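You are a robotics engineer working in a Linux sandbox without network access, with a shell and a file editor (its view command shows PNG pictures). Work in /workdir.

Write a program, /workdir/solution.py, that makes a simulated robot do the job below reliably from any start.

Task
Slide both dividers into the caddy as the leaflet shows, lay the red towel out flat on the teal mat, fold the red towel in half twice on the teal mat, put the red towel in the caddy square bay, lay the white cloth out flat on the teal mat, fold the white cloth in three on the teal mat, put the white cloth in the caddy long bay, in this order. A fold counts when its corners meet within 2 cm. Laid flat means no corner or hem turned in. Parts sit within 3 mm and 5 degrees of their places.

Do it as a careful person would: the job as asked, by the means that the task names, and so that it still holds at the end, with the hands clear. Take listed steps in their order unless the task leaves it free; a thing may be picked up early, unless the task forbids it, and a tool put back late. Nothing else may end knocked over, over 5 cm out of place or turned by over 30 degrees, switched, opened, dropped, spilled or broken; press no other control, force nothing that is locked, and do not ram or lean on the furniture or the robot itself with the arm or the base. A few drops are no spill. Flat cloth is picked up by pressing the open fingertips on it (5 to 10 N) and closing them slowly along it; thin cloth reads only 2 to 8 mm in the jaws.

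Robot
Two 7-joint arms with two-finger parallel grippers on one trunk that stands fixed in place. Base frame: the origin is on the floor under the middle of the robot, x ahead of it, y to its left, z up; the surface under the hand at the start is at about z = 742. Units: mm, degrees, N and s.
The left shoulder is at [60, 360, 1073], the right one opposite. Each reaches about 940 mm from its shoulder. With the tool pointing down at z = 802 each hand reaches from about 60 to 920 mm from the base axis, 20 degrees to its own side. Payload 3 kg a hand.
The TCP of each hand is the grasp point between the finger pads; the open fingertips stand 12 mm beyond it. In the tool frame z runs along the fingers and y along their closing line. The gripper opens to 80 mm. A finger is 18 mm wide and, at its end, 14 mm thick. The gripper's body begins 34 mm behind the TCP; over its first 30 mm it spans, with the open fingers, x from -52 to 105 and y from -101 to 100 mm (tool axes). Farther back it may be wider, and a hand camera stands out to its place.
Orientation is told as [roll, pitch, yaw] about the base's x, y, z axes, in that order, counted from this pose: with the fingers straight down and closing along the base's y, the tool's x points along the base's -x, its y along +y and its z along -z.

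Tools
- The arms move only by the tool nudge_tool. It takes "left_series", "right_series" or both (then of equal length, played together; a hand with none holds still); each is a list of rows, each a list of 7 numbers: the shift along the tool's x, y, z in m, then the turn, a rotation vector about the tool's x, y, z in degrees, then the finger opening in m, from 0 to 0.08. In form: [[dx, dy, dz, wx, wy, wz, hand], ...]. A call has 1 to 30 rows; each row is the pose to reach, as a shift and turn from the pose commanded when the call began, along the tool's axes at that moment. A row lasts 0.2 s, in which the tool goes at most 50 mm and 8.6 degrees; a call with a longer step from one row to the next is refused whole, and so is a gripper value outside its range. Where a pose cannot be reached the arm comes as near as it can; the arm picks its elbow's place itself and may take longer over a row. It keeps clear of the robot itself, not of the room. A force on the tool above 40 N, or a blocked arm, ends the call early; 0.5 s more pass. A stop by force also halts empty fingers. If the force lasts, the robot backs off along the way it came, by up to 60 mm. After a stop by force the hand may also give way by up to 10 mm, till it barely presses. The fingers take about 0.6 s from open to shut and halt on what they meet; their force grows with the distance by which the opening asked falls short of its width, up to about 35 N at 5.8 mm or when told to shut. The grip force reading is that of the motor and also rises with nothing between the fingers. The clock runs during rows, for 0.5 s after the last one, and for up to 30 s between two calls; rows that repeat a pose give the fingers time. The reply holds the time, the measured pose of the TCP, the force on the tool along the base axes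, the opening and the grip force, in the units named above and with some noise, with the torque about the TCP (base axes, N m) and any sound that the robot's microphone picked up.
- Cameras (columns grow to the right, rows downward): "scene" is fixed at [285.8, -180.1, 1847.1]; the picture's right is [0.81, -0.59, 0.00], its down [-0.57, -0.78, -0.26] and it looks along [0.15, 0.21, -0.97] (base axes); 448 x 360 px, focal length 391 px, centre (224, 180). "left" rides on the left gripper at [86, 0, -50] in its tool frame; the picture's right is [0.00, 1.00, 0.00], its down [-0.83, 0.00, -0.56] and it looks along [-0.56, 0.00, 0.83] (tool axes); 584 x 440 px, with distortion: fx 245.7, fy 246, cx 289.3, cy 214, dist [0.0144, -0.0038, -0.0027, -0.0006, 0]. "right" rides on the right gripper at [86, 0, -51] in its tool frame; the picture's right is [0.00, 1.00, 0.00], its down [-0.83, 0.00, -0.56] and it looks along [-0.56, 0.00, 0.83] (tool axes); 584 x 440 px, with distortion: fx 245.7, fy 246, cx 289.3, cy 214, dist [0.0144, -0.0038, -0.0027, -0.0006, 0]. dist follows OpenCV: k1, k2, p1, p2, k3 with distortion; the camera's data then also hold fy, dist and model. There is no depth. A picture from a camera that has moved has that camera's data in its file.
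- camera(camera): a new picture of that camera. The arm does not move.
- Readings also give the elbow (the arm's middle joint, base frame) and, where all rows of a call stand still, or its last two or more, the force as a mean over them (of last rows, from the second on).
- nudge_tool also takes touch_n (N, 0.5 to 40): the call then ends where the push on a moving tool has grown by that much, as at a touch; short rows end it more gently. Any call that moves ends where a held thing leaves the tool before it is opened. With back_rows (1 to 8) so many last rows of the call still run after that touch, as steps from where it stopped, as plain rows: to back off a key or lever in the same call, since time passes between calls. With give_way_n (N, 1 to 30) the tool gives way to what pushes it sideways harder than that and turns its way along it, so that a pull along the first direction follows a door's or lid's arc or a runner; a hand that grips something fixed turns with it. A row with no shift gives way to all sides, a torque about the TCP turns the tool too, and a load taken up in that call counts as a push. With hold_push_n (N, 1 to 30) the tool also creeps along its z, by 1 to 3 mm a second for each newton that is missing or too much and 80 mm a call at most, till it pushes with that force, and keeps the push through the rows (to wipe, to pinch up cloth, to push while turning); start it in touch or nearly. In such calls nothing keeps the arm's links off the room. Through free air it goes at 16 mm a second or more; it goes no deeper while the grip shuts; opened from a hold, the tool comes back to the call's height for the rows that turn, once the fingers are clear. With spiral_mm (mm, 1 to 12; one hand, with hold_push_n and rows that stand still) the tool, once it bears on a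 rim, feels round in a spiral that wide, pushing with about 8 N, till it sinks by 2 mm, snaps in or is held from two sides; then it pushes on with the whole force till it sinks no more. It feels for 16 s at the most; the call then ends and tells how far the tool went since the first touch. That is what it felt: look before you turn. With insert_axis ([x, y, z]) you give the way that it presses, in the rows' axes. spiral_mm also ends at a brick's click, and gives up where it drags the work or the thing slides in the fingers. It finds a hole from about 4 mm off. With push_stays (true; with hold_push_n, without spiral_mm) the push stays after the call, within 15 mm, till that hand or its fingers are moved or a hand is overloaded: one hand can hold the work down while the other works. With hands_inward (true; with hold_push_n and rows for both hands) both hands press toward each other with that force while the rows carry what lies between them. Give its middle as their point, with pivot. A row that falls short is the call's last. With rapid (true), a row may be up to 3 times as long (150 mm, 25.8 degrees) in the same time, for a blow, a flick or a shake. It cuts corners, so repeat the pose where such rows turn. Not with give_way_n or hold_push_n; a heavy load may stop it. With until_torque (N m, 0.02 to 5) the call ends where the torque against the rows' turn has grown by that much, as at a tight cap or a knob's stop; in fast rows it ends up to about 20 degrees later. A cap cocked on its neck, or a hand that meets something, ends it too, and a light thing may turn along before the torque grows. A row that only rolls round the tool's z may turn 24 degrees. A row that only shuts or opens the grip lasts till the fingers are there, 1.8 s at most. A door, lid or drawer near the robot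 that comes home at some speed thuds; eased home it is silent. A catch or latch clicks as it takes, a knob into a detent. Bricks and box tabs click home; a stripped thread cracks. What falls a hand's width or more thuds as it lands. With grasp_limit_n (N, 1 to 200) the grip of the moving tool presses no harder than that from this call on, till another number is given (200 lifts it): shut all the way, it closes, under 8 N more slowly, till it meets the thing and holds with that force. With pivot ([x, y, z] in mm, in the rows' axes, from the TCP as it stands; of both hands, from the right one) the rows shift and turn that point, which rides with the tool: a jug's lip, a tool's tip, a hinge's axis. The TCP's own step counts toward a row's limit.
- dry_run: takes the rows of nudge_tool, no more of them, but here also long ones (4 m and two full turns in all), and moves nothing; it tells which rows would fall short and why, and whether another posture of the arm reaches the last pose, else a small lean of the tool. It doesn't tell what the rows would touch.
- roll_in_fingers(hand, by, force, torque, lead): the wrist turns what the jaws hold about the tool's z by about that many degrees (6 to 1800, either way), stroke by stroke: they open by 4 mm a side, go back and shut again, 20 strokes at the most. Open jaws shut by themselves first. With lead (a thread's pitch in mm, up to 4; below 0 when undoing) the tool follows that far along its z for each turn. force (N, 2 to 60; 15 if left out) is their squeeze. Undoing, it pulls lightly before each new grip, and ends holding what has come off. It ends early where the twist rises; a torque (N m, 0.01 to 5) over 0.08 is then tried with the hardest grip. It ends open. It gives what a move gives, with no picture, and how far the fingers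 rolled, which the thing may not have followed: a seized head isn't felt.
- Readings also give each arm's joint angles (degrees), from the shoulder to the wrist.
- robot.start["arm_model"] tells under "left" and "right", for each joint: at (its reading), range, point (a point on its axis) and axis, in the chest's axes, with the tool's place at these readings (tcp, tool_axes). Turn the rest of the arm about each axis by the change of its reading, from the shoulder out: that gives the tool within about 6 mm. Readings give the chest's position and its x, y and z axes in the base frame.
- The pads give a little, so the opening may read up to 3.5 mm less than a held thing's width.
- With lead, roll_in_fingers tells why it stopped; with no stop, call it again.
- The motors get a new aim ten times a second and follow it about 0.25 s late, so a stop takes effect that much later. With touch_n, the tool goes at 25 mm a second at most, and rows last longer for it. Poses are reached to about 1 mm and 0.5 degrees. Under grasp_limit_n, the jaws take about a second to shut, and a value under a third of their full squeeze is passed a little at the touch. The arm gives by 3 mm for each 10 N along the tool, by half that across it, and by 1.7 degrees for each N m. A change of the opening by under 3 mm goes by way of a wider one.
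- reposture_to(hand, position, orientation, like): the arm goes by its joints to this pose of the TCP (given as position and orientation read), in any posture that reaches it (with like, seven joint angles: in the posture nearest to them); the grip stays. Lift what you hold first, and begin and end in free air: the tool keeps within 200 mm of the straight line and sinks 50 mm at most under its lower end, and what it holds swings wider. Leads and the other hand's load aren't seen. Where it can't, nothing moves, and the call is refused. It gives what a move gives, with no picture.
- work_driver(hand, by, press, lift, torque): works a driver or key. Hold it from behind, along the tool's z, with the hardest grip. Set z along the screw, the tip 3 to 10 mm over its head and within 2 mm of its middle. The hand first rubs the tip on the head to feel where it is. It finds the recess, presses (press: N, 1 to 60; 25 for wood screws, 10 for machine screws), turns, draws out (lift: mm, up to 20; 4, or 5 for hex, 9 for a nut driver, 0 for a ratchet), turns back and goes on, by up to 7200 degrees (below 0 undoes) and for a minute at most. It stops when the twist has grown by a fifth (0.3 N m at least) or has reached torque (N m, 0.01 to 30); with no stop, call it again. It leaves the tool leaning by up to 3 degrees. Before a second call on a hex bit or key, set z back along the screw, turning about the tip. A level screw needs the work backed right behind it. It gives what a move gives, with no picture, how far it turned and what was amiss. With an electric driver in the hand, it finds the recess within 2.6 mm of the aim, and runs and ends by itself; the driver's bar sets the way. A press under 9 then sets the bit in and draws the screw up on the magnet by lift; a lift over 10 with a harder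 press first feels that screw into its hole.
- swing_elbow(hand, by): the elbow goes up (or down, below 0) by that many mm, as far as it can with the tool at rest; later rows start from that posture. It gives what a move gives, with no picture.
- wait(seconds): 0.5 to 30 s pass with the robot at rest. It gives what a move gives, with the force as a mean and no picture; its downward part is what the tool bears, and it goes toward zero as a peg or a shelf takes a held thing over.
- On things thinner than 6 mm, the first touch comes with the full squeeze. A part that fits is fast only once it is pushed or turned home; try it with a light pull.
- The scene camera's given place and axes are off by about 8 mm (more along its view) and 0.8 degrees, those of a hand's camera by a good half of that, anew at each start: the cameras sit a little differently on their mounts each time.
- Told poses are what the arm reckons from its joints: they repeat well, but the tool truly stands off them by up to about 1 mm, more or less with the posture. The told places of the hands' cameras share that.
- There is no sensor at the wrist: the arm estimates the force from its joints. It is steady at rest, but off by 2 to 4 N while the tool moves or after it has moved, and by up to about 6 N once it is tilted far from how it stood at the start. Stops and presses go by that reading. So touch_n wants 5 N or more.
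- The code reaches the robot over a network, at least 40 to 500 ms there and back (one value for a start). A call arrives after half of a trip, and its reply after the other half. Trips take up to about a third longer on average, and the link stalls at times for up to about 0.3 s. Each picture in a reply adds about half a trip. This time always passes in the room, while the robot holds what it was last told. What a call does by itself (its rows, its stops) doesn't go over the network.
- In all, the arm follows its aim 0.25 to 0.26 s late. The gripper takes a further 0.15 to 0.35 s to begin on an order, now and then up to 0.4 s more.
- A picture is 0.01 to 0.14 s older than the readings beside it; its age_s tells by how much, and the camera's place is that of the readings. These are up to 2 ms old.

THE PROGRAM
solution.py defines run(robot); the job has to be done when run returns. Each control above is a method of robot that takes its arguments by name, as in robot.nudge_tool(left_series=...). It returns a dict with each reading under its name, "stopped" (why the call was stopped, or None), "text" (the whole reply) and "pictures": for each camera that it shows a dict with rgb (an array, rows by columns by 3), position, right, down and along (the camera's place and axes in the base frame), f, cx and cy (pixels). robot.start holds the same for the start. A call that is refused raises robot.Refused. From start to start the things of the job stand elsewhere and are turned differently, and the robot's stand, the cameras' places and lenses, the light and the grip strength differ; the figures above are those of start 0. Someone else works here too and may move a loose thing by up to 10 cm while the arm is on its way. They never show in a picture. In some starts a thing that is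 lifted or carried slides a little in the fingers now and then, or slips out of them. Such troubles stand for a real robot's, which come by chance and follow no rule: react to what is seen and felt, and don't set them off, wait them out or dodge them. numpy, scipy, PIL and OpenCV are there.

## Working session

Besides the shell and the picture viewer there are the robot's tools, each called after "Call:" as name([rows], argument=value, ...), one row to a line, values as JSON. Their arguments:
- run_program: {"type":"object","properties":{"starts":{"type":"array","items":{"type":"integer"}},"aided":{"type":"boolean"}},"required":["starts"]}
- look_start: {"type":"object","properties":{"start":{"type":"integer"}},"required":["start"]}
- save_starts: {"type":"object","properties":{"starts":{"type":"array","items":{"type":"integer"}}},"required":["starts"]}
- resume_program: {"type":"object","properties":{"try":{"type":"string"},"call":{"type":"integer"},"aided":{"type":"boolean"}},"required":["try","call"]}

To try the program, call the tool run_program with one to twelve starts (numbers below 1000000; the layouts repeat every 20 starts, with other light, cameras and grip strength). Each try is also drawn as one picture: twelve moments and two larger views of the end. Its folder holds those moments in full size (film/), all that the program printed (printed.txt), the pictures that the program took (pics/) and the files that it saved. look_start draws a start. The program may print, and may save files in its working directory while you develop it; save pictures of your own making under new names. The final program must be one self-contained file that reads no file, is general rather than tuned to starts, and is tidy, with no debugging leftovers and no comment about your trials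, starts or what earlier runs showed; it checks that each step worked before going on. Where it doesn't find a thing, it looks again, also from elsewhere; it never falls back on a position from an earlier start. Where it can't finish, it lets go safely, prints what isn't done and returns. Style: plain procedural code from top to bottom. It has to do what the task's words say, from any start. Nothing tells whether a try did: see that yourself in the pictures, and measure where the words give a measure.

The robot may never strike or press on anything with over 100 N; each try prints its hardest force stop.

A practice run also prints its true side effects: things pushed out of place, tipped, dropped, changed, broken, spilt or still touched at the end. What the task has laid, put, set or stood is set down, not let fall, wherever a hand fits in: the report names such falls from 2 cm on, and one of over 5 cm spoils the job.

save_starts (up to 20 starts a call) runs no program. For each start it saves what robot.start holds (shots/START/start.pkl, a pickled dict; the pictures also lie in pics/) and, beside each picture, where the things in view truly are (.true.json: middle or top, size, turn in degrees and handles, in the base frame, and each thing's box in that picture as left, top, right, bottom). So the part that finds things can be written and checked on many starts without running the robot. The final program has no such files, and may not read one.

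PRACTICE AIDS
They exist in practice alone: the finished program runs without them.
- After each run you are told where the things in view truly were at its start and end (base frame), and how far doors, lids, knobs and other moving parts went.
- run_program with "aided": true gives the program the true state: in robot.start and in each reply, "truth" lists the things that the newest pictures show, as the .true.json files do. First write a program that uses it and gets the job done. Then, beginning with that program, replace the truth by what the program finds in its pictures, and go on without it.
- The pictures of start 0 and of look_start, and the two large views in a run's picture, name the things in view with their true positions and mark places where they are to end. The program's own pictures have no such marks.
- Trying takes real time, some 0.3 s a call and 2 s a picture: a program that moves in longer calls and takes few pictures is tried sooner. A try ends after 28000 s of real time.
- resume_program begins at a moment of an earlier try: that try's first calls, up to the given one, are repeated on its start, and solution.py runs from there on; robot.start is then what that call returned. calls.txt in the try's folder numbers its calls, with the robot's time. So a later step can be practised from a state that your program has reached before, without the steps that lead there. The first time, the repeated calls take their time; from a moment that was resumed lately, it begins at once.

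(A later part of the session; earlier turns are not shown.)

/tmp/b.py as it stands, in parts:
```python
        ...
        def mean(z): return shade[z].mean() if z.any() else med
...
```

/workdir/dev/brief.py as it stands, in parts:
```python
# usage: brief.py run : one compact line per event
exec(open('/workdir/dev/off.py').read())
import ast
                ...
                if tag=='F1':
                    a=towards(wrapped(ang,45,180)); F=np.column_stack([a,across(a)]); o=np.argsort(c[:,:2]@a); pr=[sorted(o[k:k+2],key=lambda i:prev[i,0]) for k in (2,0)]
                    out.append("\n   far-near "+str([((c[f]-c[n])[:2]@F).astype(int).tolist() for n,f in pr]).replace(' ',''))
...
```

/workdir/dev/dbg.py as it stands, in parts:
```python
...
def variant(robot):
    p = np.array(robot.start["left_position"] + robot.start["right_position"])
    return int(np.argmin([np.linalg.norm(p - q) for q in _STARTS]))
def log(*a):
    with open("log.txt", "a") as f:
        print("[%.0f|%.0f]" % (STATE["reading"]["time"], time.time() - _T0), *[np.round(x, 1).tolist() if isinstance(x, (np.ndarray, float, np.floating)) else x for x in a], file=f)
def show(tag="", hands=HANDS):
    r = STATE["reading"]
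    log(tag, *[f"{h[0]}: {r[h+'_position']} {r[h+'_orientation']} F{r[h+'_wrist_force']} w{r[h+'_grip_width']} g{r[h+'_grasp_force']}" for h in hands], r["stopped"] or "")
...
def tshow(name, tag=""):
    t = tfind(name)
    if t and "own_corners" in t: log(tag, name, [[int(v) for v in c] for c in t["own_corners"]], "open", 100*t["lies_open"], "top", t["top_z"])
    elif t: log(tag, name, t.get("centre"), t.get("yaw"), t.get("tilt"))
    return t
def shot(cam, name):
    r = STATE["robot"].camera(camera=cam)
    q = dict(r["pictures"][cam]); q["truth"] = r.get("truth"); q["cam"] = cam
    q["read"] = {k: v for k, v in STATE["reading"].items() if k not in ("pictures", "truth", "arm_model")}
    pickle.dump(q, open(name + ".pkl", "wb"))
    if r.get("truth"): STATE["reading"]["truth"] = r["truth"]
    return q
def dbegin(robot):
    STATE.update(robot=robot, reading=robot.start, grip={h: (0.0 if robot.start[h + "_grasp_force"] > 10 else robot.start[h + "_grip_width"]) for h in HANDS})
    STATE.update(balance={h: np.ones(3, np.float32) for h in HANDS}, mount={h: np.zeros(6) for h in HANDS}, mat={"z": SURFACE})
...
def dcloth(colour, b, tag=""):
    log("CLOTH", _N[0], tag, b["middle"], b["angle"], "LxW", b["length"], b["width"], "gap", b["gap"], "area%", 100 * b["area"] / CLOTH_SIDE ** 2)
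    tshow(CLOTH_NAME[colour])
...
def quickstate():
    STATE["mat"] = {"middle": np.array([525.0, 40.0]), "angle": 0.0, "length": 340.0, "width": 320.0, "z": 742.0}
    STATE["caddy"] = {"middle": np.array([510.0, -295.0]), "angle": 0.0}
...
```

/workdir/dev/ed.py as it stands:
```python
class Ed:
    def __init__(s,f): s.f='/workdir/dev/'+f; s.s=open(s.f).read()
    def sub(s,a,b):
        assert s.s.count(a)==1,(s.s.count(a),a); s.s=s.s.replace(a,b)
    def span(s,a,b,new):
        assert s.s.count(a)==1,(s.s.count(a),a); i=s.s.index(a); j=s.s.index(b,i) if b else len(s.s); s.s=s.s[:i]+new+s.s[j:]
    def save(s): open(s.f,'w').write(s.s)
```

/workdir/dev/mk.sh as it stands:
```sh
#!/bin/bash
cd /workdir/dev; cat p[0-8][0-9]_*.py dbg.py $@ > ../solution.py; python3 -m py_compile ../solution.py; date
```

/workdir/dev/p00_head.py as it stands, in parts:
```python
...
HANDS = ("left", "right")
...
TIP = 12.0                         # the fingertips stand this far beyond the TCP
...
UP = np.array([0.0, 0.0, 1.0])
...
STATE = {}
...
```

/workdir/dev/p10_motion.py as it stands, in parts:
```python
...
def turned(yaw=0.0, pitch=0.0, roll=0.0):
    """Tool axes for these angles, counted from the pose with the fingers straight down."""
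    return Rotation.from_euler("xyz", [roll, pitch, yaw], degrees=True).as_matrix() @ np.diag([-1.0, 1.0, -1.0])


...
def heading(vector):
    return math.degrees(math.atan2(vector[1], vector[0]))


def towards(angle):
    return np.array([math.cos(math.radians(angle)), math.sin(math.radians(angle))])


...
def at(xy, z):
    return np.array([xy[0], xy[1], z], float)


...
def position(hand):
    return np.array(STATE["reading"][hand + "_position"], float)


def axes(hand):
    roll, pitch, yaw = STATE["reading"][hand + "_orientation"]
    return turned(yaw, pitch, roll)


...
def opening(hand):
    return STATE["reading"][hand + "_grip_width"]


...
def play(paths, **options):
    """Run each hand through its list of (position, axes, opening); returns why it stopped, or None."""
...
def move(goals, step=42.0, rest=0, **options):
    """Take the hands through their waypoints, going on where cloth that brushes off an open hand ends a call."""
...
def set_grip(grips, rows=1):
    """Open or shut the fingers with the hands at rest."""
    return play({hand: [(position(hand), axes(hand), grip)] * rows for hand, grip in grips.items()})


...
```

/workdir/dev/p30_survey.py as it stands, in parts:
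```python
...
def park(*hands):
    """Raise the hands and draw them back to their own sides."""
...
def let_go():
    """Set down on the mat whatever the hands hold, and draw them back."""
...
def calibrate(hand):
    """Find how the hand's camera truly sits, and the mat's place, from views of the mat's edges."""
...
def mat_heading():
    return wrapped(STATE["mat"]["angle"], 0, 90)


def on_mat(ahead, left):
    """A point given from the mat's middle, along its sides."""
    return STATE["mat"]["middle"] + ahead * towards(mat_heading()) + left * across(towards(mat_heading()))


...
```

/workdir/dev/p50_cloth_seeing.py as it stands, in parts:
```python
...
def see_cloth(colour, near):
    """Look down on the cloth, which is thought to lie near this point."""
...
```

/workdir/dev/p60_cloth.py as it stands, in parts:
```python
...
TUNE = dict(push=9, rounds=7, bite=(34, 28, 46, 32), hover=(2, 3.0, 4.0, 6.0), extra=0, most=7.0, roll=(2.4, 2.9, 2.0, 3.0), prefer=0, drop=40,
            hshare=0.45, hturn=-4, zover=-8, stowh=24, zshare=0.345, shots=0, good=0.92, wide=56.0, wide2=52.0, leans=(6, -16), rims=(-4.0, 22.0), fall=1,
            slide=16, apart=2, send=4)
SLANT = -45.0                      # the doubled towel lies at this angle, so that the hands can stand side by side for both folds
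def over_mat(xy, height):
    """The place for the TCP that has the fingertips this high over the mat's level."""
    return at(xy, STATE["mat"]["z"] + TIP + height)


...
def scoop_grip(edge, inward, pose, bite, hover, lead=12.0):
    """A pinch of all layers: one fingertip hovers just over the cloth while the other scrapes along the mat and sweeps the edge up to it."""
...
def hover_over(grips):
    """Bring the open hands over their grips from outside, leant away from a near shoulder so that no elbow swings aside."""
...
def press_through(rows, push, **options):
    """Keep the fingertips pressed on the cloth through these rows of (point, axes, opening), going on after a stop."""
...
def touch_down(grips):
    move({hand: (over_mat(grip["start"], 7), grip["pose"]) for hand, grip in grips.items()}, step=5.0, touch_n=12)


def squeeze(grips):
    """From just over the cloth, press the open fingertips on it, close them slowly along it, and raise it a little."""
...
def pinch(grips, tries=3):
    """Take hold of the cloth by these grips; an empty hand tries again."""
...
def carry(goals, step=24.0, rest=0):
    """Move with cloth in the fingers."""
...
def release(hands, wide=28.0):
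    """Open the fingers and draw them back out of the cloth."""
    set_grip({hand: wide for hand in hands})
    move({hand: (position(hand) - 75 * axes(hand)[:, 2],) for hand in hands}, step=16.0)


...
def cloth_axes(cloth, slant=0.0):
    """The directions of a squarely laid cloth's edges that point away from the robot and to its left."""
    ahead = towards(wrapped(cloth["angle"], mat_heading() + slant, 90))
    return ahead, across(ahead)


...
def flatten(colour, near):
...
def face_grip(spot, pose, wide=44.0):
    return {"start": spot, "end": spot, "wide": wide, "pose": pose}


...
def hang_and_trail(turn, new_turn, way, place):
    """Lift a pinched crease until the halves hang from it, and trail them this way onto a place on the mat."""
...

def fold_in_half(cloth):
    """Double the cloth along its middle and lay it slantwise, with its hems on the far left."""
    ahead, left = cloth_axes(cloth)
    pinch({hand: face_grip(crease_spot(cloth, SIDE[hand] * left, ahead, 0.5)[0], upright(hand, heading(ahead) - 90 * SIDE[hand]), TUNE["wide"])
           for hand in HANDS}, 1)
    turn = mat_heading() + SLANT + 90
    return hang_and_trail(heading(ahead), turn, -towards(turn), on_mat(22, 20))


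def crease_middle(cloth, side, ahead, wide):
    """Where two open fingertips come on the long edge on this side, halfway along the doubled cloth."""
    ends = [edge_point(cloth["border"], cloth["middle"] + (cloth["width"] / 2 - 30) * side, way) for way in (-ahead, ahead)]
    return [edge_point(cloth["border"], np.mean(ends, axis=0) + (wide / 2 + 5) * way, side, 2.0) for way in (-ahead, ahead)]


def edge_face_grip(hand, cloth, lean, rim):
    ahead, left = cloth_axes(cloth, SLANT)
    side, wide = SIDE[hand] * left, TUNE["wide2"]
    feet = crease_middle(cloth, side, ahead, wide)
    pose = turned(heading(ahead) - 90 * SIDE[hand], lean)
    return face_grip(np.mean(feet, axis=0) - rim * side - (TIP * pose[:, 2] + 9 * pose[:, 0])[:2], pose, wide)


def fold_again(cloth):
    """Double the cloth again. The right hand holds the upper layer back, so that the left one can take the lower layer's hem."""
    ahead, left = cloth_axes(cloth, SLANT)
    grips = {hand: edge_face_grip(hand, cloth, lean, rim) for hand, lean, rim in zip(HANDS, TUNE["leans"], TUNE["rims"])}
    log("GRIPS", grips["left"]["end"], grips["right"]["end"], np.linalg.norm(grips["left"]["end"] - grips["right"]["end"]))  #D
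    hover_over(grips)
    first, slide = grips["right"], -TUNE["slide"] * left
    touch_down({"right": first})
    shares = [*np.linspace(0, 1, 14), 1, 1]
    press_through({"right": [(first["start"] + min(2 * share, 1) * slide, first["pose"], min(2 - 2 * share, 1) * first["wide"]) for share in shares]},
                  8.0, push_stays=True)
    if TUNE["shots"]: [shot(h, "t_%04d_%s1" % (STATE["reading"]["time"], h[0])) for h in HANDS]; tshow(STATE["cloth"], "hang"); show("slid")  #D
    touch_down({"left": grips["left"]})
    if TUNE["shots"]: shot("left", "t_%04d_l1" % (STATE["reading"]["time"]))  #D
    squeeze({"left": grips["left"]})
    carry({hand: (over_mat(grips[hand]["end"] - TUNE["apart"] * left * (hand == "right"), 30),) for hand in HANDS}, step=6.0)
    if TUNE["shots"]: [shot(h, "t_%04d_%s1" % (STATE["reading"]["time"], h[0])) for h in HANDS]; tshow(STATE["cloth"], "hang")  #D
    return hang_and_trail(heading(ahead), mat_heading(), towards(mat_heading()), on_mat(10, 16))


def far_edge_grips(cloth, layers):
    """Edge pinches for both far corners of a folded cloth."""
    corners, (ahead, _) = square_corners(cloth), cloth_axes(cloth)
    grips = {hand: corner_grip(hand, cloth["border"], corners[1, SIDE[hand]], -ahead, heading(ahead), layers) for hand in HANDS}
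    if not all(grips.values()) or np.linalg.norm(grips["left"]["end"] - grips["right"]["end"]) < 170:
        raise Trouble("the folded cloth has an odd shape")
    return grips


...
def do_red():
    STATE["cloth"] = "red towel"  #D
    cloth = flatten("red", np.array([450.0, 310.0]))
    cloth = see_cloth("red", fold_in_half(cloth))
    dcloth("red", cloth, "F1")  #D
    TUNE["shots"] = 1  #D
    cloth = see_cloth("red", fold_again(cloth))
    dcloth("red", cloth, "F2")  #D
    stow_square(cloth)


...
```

View /workdir/v/a.png

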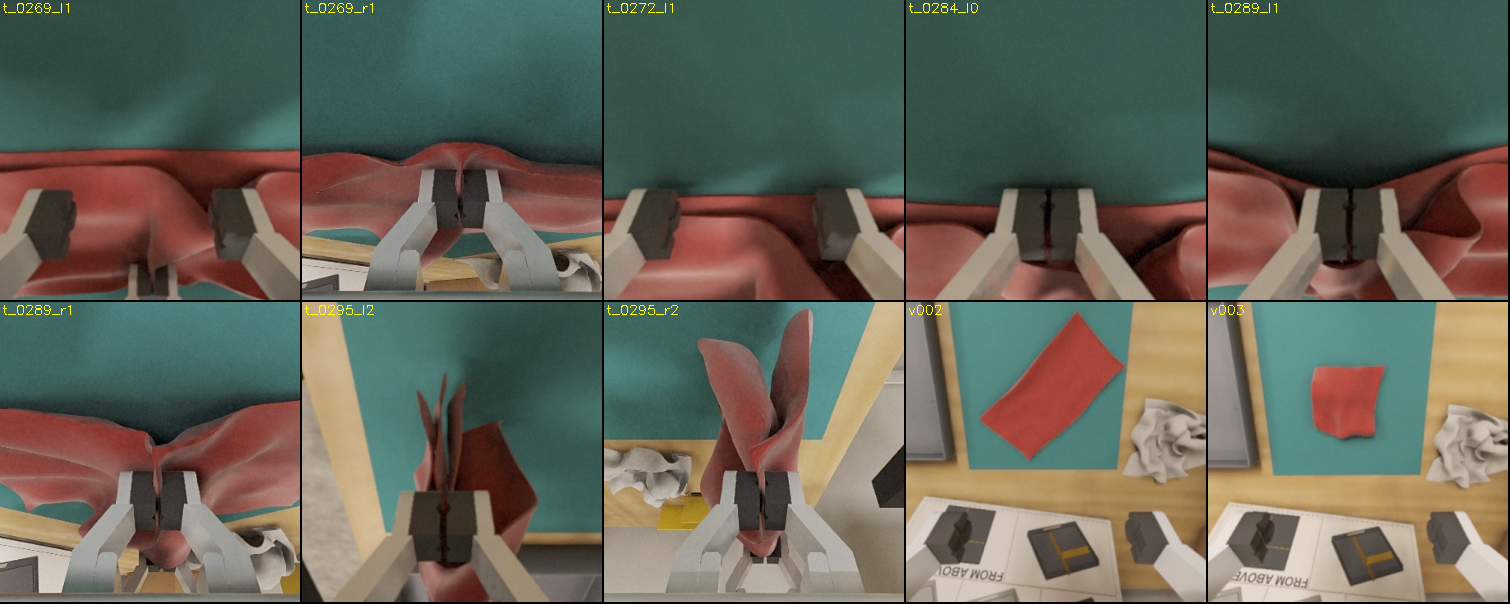

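```bash
cd /workdir; python3 dev/brief.py 031 | grep -A3 "red{" | grep -v "^--" | sed 's/.*\(red{[^}]*}\).*/\1/' | cut -c1-250; grep -h -B0 "hang red" runs/031_start{2,3,5,6,9,10,11}/log.txt | cut -c1-130
```

```text
red{margin:8,leans:(-18,-6),rims:(1.0,3.0),wide2:60.0,bite:(34,28,36,28),fall:0,stowh:24}
   far-near [[0,-21],[0,4]] F1 268x127g22a43 miss [ 5 23] flat[ 4 21] G99.7 j j j j j (0.0 2.4) FAILED the fingers did not catch the cloth (3.6) 
  white{stowh:24,zover:-8,wide:60.0,bite:(34,28,30,30),hover:(2,3,3.6,6)} [174x165g51a32 36%] FETCH (2.0) [193x164g65a34 38%] LAY (2.0) W117 W117 W117 W117 W117 W117 W117 (1.6) [259x244g28a83 87%] SMOOTH [268x245g19a88 93%] LAY j j j (0.2 2.0) j j (0
2 
red{margin:13,leans:(-18,-6),rims:(1.0,3.0),wide2:60.0,bite:(34,28,36,28),fall:1,stowh:24}
   far-near [[-25,25],[-21,3]] F1 278x142g25a52 miss [26 36] flat[22 36] G120.8 j j j j j (2.5 2.9) W116 W105 W106 W110 
   F2 150x139g18a27 max 65/64 [[23,-30,7],[-12,-63,12],[0,0,1],[19,-7,1]] top 777.0 (6.1) 
   END  max 53/51 [[42,-16,12],[7,-49,16],[0,0,3],[30,-3,3]] top 787.0 
red{margin:8,leans:(-14,0),rims:(3.0,8.0),wide2:60.0,bite:(34,28,36,28),fall:0,stowh:24}
   far-near [[8,-1],[13,34]] F1 268x144g20a51 miss [12 37] flat[ 9 37] G111.4 j j j j j (0.0 3.6) FAILED the fingers did not catch the cloth (3.1) 
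  white{stowh:24,zover:-8,wide:60.0,bite:(34,28,38,30),hover:(2,3,4.0,6)} [179x169g51a33 36%] FETCH (2.7) [187x182g43a37 41%] LAY (2.2) W112 W112 W112 W112 W112 W112 W112 (1.8) W175 STOP:row 1 (left hand): the arm was blocked (upper arm on something 
   F1 265x108g27a35 L[95,-19,0] R[58,0,41] top 784.0 (2.2 3.1) 
red{margin:13,leans:(-18,-6),rims:(3.0,8.0),wide2:60.0,bite:(34,28,36,36),fall:1,stowh:24}
   far-near [[-20,27],[-16,7]] F1 275x143g22a52 miss [18 34] flat[18 34] G114.7 j j j j j (11.2 3.0) 
   F2 148x131g16a25 max 37/37 [[0,0,1],[1,8,12],[-31,20,2],[-7,27,1]] top 785.0 (3.5) 
   END  max 37/37 [[0,0,3],[21,7,9],[-10,18,4],[22,30,3]] top 776.0 
red{margin:8,leans:(-18,-6),rims:(1.0,3.0),wide2:60.0,bite:(34,28,36,36),fall:0,stowh:16}
   far-near [[-23,30],[-17,-1]] F1 278x143g25a52 miss [18 38] flat[18 38] G120.6 j j j (0.0 2.5) FAILED the fingers did not catch the cloth (3.2) 
  white{stowh:24,zover:-8,wide:60.0,bite:(34,28,30,30),hover:(2,3,4.6,6)} [175x165g50a32 36%] FETCH (2.0) [200x154g37a35 39%] LAY (2.0) (2.2) [260x249g11a90 96%] SMOOTH [264x260g9a95 100%] (2.5 2.0) 
   F1 270x100g17a35 L[90,-12,2] R[81,-8,18] top 761.0 (2.2 3.0) 
red{margin:13,leans:(-14,0),rims:(1.0,3.0),wide2:60.0,bite:(34,28,36,36),fall:1,stowh:16}
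   far-near [[-12,31],[-13,7]] F1 270x147g22a54 miss [16 37] flat[16 34] G124.9 j j j j j (2.4 1.8) 
   F2 147x142g19a27 max 46/46 [[0,0,1],[-35,9,20],[-37,27,2],[-32,24,1]] top 773.0 (3.9) 
   END  max 51/51 [[0,0,3],[-22,25,23],[-22,46,3],[-23,27,3]] top 775.0 
red{margin:8,leans:(-18,-6),rims:(3.0,8.0),wide2:46.0,bite:(34,28,36,28),fall:0,stowh:16}
   far-near [[-21,31],[-18,7]] F1 276x142g23a52 miss [21 40] flat[20 38] G113.4 j j j j (0.0 2.2) FAILED the fingers did not catch the cloth (2.6) 
  white{stowh:24,zover:-8,wide:52.0,bite:(34,28,38,30),hover:(2,3,3.6,6)} [177x168g50a32 36%] FETCH (3.1) [178x178g58a34 38%] LAY (2.2) (2.2) [261x260g15a94 100%] (2.1 2.1) 
   F1 265x99g21a34 L[90,-12,3] R[75,-4,15] top 759.0 (2.1 11.6) 
red{margin:13,leans:(-18,-6),rims:(3.0,8.0),wide2:46.0,bite:(34,28,36,28),fall:1,stowh:16}
   far-near [[-12,27],[-9,17]] F1 271x147g17a54 miss [21 31] flat[20 31] G120.1 j j (2.3 2.7) 
   F2 151x133g13a27 max 36/35 [[0,0,1],[-25,-10,3],[-26,24,7],[-17,19,1]] top 769.0 (4.4) 
   END  max 44/43 [[0,0,3],[-19,8,26],[-19,39,12],[-27,33,5]] top 768.0 
red{margin:8,leans:(-14,0),rims:(1.0,3.0),wide2:46.0,bite:(34,28,36,28),fall:0,stowh:24}
   far-near [[-21,26],[-17,-3]] F1 272x142g30a51 miss [18 34] flat[18 34] G121.5 j j (0.0 2.0) FAILED the fingers did not catch the cloth (2.3) 
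  white{stowh:24,zover:-8,wide:52.0,bite:(34,28,30,30),hover:(2,3,4.0,6)} [175x165g49a32 36%] FETCH (2.0) [181x167g42a34 38%] LAY (2.0) (2.0) [255x253g14a87 91%] SMOOTH [267x259g16a94 100%] (2.3 2.3) 
   F1 266x99g20a34 L[87,-10,2] R[78,-1,20] top 763.0 (2.0 2.6) 
red{margin:13,leans:(-18,-6),rims:(1.0,3.0),wide2:46.0,bite:(34,28,36,36),fall:1,stowh:24}
   far-near [[-12,27],[-15,11]] F1 268x145g20a53 miss [19 30] flat[19 30] G128.2 j j j (2.2 2.2) W128 W117 W117 W123 
   F2 154x130g19a25 max 58/58 [[0,0,1],[-37,1,2],[-27,51,3],[-24,47,1]] top 781.0 (4.0) 
   END  max 49/49 [[0,0,3],[-2,17,14],[-5,46,6],[-7,49,3]] top 769.0 
red{margin:8,leans:(-18,-6),rims:(3.0,8.0),wide2:46.0,bite:(34,28,36,36),fall:0,stowh:24}
   far-near [[4,0],[1,15]] F1 268x135g17a48 miss [ 5 16] flat[ 4 16] G105.9 j j j (3.2 2.2) W110 W107 
   F2 142x134g17a24 max 39/39 [[21,-13,5],[0,0,1],[2,21,1],[6,14,1]] top 775.0 (4.0) 
   END  max 22/18 [[0,0,3],[-10,-2,19],[-15,9,16],[-18,-1,3]] top 772.0 
red{margin:13,leans:(-14,0),rims:(3.0,8.0),wide2:46.0,bite:(34,28,36,36),fall:1,stowh:24}
   far-near [[-18,27],[-26,6]] F1 270x142g20a51 miss [31 33] flat[27 33] G110.2 j j (0.0 2.2) FAILED the fingers did not catch the cloth (2.6) 
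  white{stowh:24,zover:-3,wide:52.0,bite:(34,28,38,30),hover:(2,3,4.0,6)} [177x170g50a33 37%] FETCH (2.2) [206x157g49a35 38%] LAY (1.9 2.2) [255x254g20a84 90%] SMOOTH [258x257g12a90 97%] LAY j j (1.9 1.9) [262x250g21a85 91%] (1.9 1.9) 
   F1 260x101g20a34 L[94,-15,8] R[85,-3,21] top 764.0 (1.9 8.9) 
[261|511] hang red towel [[561, 165, 754], [420, 47, 755], [382, 20, 745], [524, 172, 751]] open 45.0 top 780.0
--
[268|544] hang red towel [[450, 87, 782], [387, 74, 775], [404, 120, 767], [438, 114, 787]] open 14.0 top 900.0
--
[301|608] hang red towel [[475, 85, 748], [446, 61, 753], [452, 117, 743], [473, 109, 743]] open 25.0 top 774.0
--
[311|645] hang red towel [[364, -176, 834], [325, -217, 814], [329, -175, 799], [353, -161, 831]] open 13.0 top 943.0
--
[285|527] hang red towel [[574, 148, 755], [416, -12, 745], [388, 16, 746], [585, 166, 754]] open 48.0 top 781.0
--
[317|589] hang red towel [[551, 126, 759], [440, -5, 745], [389, 16, 748], [590, 162, 751]] open 45.0 top 776.0
--
[309|570] hang red towel [[574, 161, 759], [412, 15, 746], [380, -6, 747], [543, 182, 752]] open 49.0 top 785.0
--
[349|647] hang red towel [[545, 144, 759], [433, 36, 748], [380, -6, 747], [543, 182, 753]] open 48.0 top 775.0
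--
[278|540] hang red towel [[560, 160, 761], [410, 17, 756], [385, 7, 750], [526, 180, 743]] open 50.0 top 786.0
--
[285|561] hang red towel [[462, 74, 777], [381, 83, 791], [400, 102, 770], [415, 110, 769]] open 13.0 top 902.0
--
[316|626] hang red towel [[488, 77, 743], [458, 88, 764], [451, 106, 744], [455, 101, 743]] open 24.0 top 778.0
--
[326|670] hang red towel [[368, -204, 822], [315, -194, 826], [337, -168, 817], [353, -186, 813]] open 11.0 top 941.0
--
[276|555] hang red towel [[569, 161, 755], [404, 10, 746], [379, -1, 746], [548, 186, 743]] open 52.0 top 784.0
--
[313|626] hang red towel [[527, 146, 758], [427, 27, 744], [379, 0, 747], [548, 186, 743]] open 49.0 top 777.0
--
[318|591] hang red towel [[557, 165, 754], [406, 5, 745], [383, 12, 751], [530, 180, 751]] open 49.0 top 782.0
--
[326|622] hang red towel [[447, 87, 775], [411, 80, 772], [406, 114, 766], [438, 115, 770]] open 13.0 top 900.0
--
[360|699] hang red towel [[480, 89, 743], [462, 78, 746], [459, 111, 751], [463, 106, 743]] open 26.0 top 768.0
--
[371|743] hang red towel [[366, -180, 811], [344, -195, 810], [329, -175, 806], [346, -163, 803]] open 11.0 top 933.0
--
[316|597] hang red towel [[565, 163, 745], [406, -5, 747], [383, -18, 748], [534, 177, 743]] open 51.0 top 785.0
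--
[352|663] hang red towel [[534, 145, 747], [432, 16, 745], [390, -21, 752], [534, 176, 743]] open 47.0 top 783.0
```

```bash
cd /workdir/dev
python3 - <<'E'
import sys; sys.path.insert(0,'/workdir/dev')
from ed import Ed
e=Ed('p60_cloth.py')
e.span('def fold_again(','def far_edge_grips(','''def peek(tag, hands=("left",)):  #D
    [shot(h, "t_%04d_%s%s" % (STATE["reading"]["time"], h[0], tag)) for h in hands]; tshow(STATE["cloth"], "hang")  #D


def regrip(hand, spot, pose):
    """Let go of a standing ridge and close on it afresh without pressing, which takes all its layers."""
    set_grip({hand: TUNE["again"]}, 1)
    move({hand: (over_mat(position(hand)[:2], 26),)}, step=8.0)
    move({hand: (over_mat(spot, 26), pose)}, step=8.0, rest=1)
    peek("c")  #D
    move({hand: (over_mat(spot, TUNE["low"]), pose)}, step=5.0)
    play({hand: [(position(hand), axes(hand), share * TUNE["again"]) for share in (0.85, 0.7, 0.55, 0.4, 0.25, 0.1, 0, 0)]})
    set_grip({hand: 0.0})
    log("raised", opening(hand), "regrip")  #D


def fold_again(cloth):
    """Double the cloth again. The right hand holds the upper layer back, so that the left one can take the lower layer's hem."""
    ahead, left = cloth_axes(cloth, SLANT)
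    mode = TUNE["mode"]
    grips = {hand: edge_face_grip(hand, cloth, lean, rim) for hand, lean, rim in zip(HANDS, TUNE["leans"], TUNE["rims"])}
    crease, ridge = edge_face_grip("right", cloth, -13, 3.0), edge_face_grip("left", cloth, 0, TUNE["inset"])
    log("GRIPS", grips["left"]["end"], grips["right"]["end"], np.linalg.norm(grips["left"]["end"] - grips["right"]["end"]))  #D
    if mode == "scoop":
        park("right")
        edge = np.mean(crease_middle(cloth, left, ahead, TUNE["wide2"]), axis=0)
        grip = scoop_grip(edge, -left, turned(heading(ahead)), TUNE["bite"][1], TUNE["hover"][1])
        pinch({"left": grip})
        carry({"left": (over_mat(grip["end"] - 4 * left, 62), turned(heading(ahead)))}, step=10.0, rest=1)
        peek("a")  #D
        carry({"left": (over_mat(grip["end"] + 6 * left, 34),)}, step=10.0)
        release(["left"], 44.0)
        ridge["wide"] = 60.0
        hover_over({"left": ridge, "right": crease})
        peek("b")  #D
        touch_down({"right": crease})
        squeeze({"right": crease})
        regrip("left", ridge["end"], ridge["pose"])
    else:
        hover_over(grips)
        first, slide = grips["right"], -TUNE["slide"] * left
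        touch_down({"right": first})
        press_through({"right": [(first["start"] + share * slide, first["pose"], first["wide"]) for share in (0, 0.15, 0.3, 0.45, 0.6, 0.75, 0.9, 1, 1)]},
                      7.0, push_stays=True)
        touch_down({"left": grips["left"]})
        peek("a")  #D
        if mode == "slide":
            squeeze({"left": grips["left"]})
            peek("b")  #D
            press_through({"right": [(first["start"] + share * slide, first["pose"], first["wide"]) for share in (1, 0.8, 0.6, 0.4, 0.2, 0, 0)]}, 5.0)
            move({"right": [(position("right") + 22 * UP,), (over_mat(crease["start"], 22), crease["pose"])]}, step=10.0)
            touch_down({"right": crease})
            squeeze({"right": crease})
        else:
            squeeze(dict(grips, right=face_grip(first["start"] + slide, first["pose"], first["wide"])))
            peek("b")  #D
            carry({"right": (over_mat(first["end"] - 2 * left, 12),)}, step=6.0)
        if TUNE["again"]:
            regrip("left", ridge["end"], ridge["pose"])
    carry({hand: (at(position(hand), STATE["mat"]["z"] + TIP + 30),) for hand in HANDS}, step=6.0)
    peek("d")  #D
    TUNE["shots"] = 1  #D
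    return hang_and_trail(heading(ahead), mat_heading(), towards(mat_heading()), on_mat(10, 16))


''')
e.sub('''slide=16, apart=2,''','''slide=18, mode="slide", again=44.0, low=5, inset=4.0,''')
e.sub('''    TUNE["shots"] = 1  #D
    cloth = see_cloth("red", fold_again(cloth))''','''    cloth = see_cloth("red", fold_again(cloth))''')
e.sub('''def fold_in_half(cloth):
    """Double the cloth along its middle and lay it slantwise, with its hems on the far left."""''','''def fold_in_half(cloth):
    """Double the cloth along its middle and lay it slantwise, with its hems on the far left."""''')
e.save()
E
cat > e31.py <<'E'
def run(robot):
    dbegin(robot); v=variant(robot)
    k=[0,2,3,5,6,9,10,11,4,12,14,16].index(v)
    quickstate()
    var=[dict(mode='slide'),dict(mode='slide',slide=22,rims=(-4,26),again=56.0),dict(mode='slide',again=36.0,low=3,slide=20,rims=(-6,24)),
         dict(mode='slide',again=0,slide=20,rims=(-6,24)),dict(mode='both'),dict(mode='both',again=56.0,slide=20),dict(mode='both',again=0),dict(mode='both',again=36.0,low=8,slide=20),
         dict(mode='scoop',again=60.0),dict(mode='scoop',again=60.0,bite=(34,20,46,32),extra=16,hover=(2,2.6,4,6)),
         dict(mode='scoop',again=60.0,bite=(34,24,46,32),extra=24,hover=(2,2.4,4,6),low=3),dict(mode='slide',slide=24,rims=(-2,28),low=7)][k]
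    TUNE.update(prefer=1.0,rounds=5,good=0.925); STATE['cloth']='red towel'
    park('right'); calibrate('left')
    TUNE.update(var); log('VAR','red',var)
    try:
        cloth=flatten('red',np.array([450.0,310.0]))
        for _ in range(3):
            try: near=fold_in_half(cloth); break
            except Trouble as t: log('TROUBLE',t); let_go(); cloth=see_cloth('red',cloth['middle']); dcloth('red',cloth)
        cloth=see_cloth('red',near); dcloth('red',cloth,'F1')
        cloth=see_cloth('red',fold_again(cloth)); dcloth('red',cloth,'F2')
    except Trouble as t:
        print('FAILED',t); log('FAILED',t); show()
E
sed -i "s/a=towards(wrapped(ang,45,180))/a=towards(wrapped(ang,-45,180))/" brief.py
./mk.sh e31.py; python3 undefined.py
```

```text
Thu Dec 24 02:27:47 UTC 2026
TUNE missing set() unused set()
```

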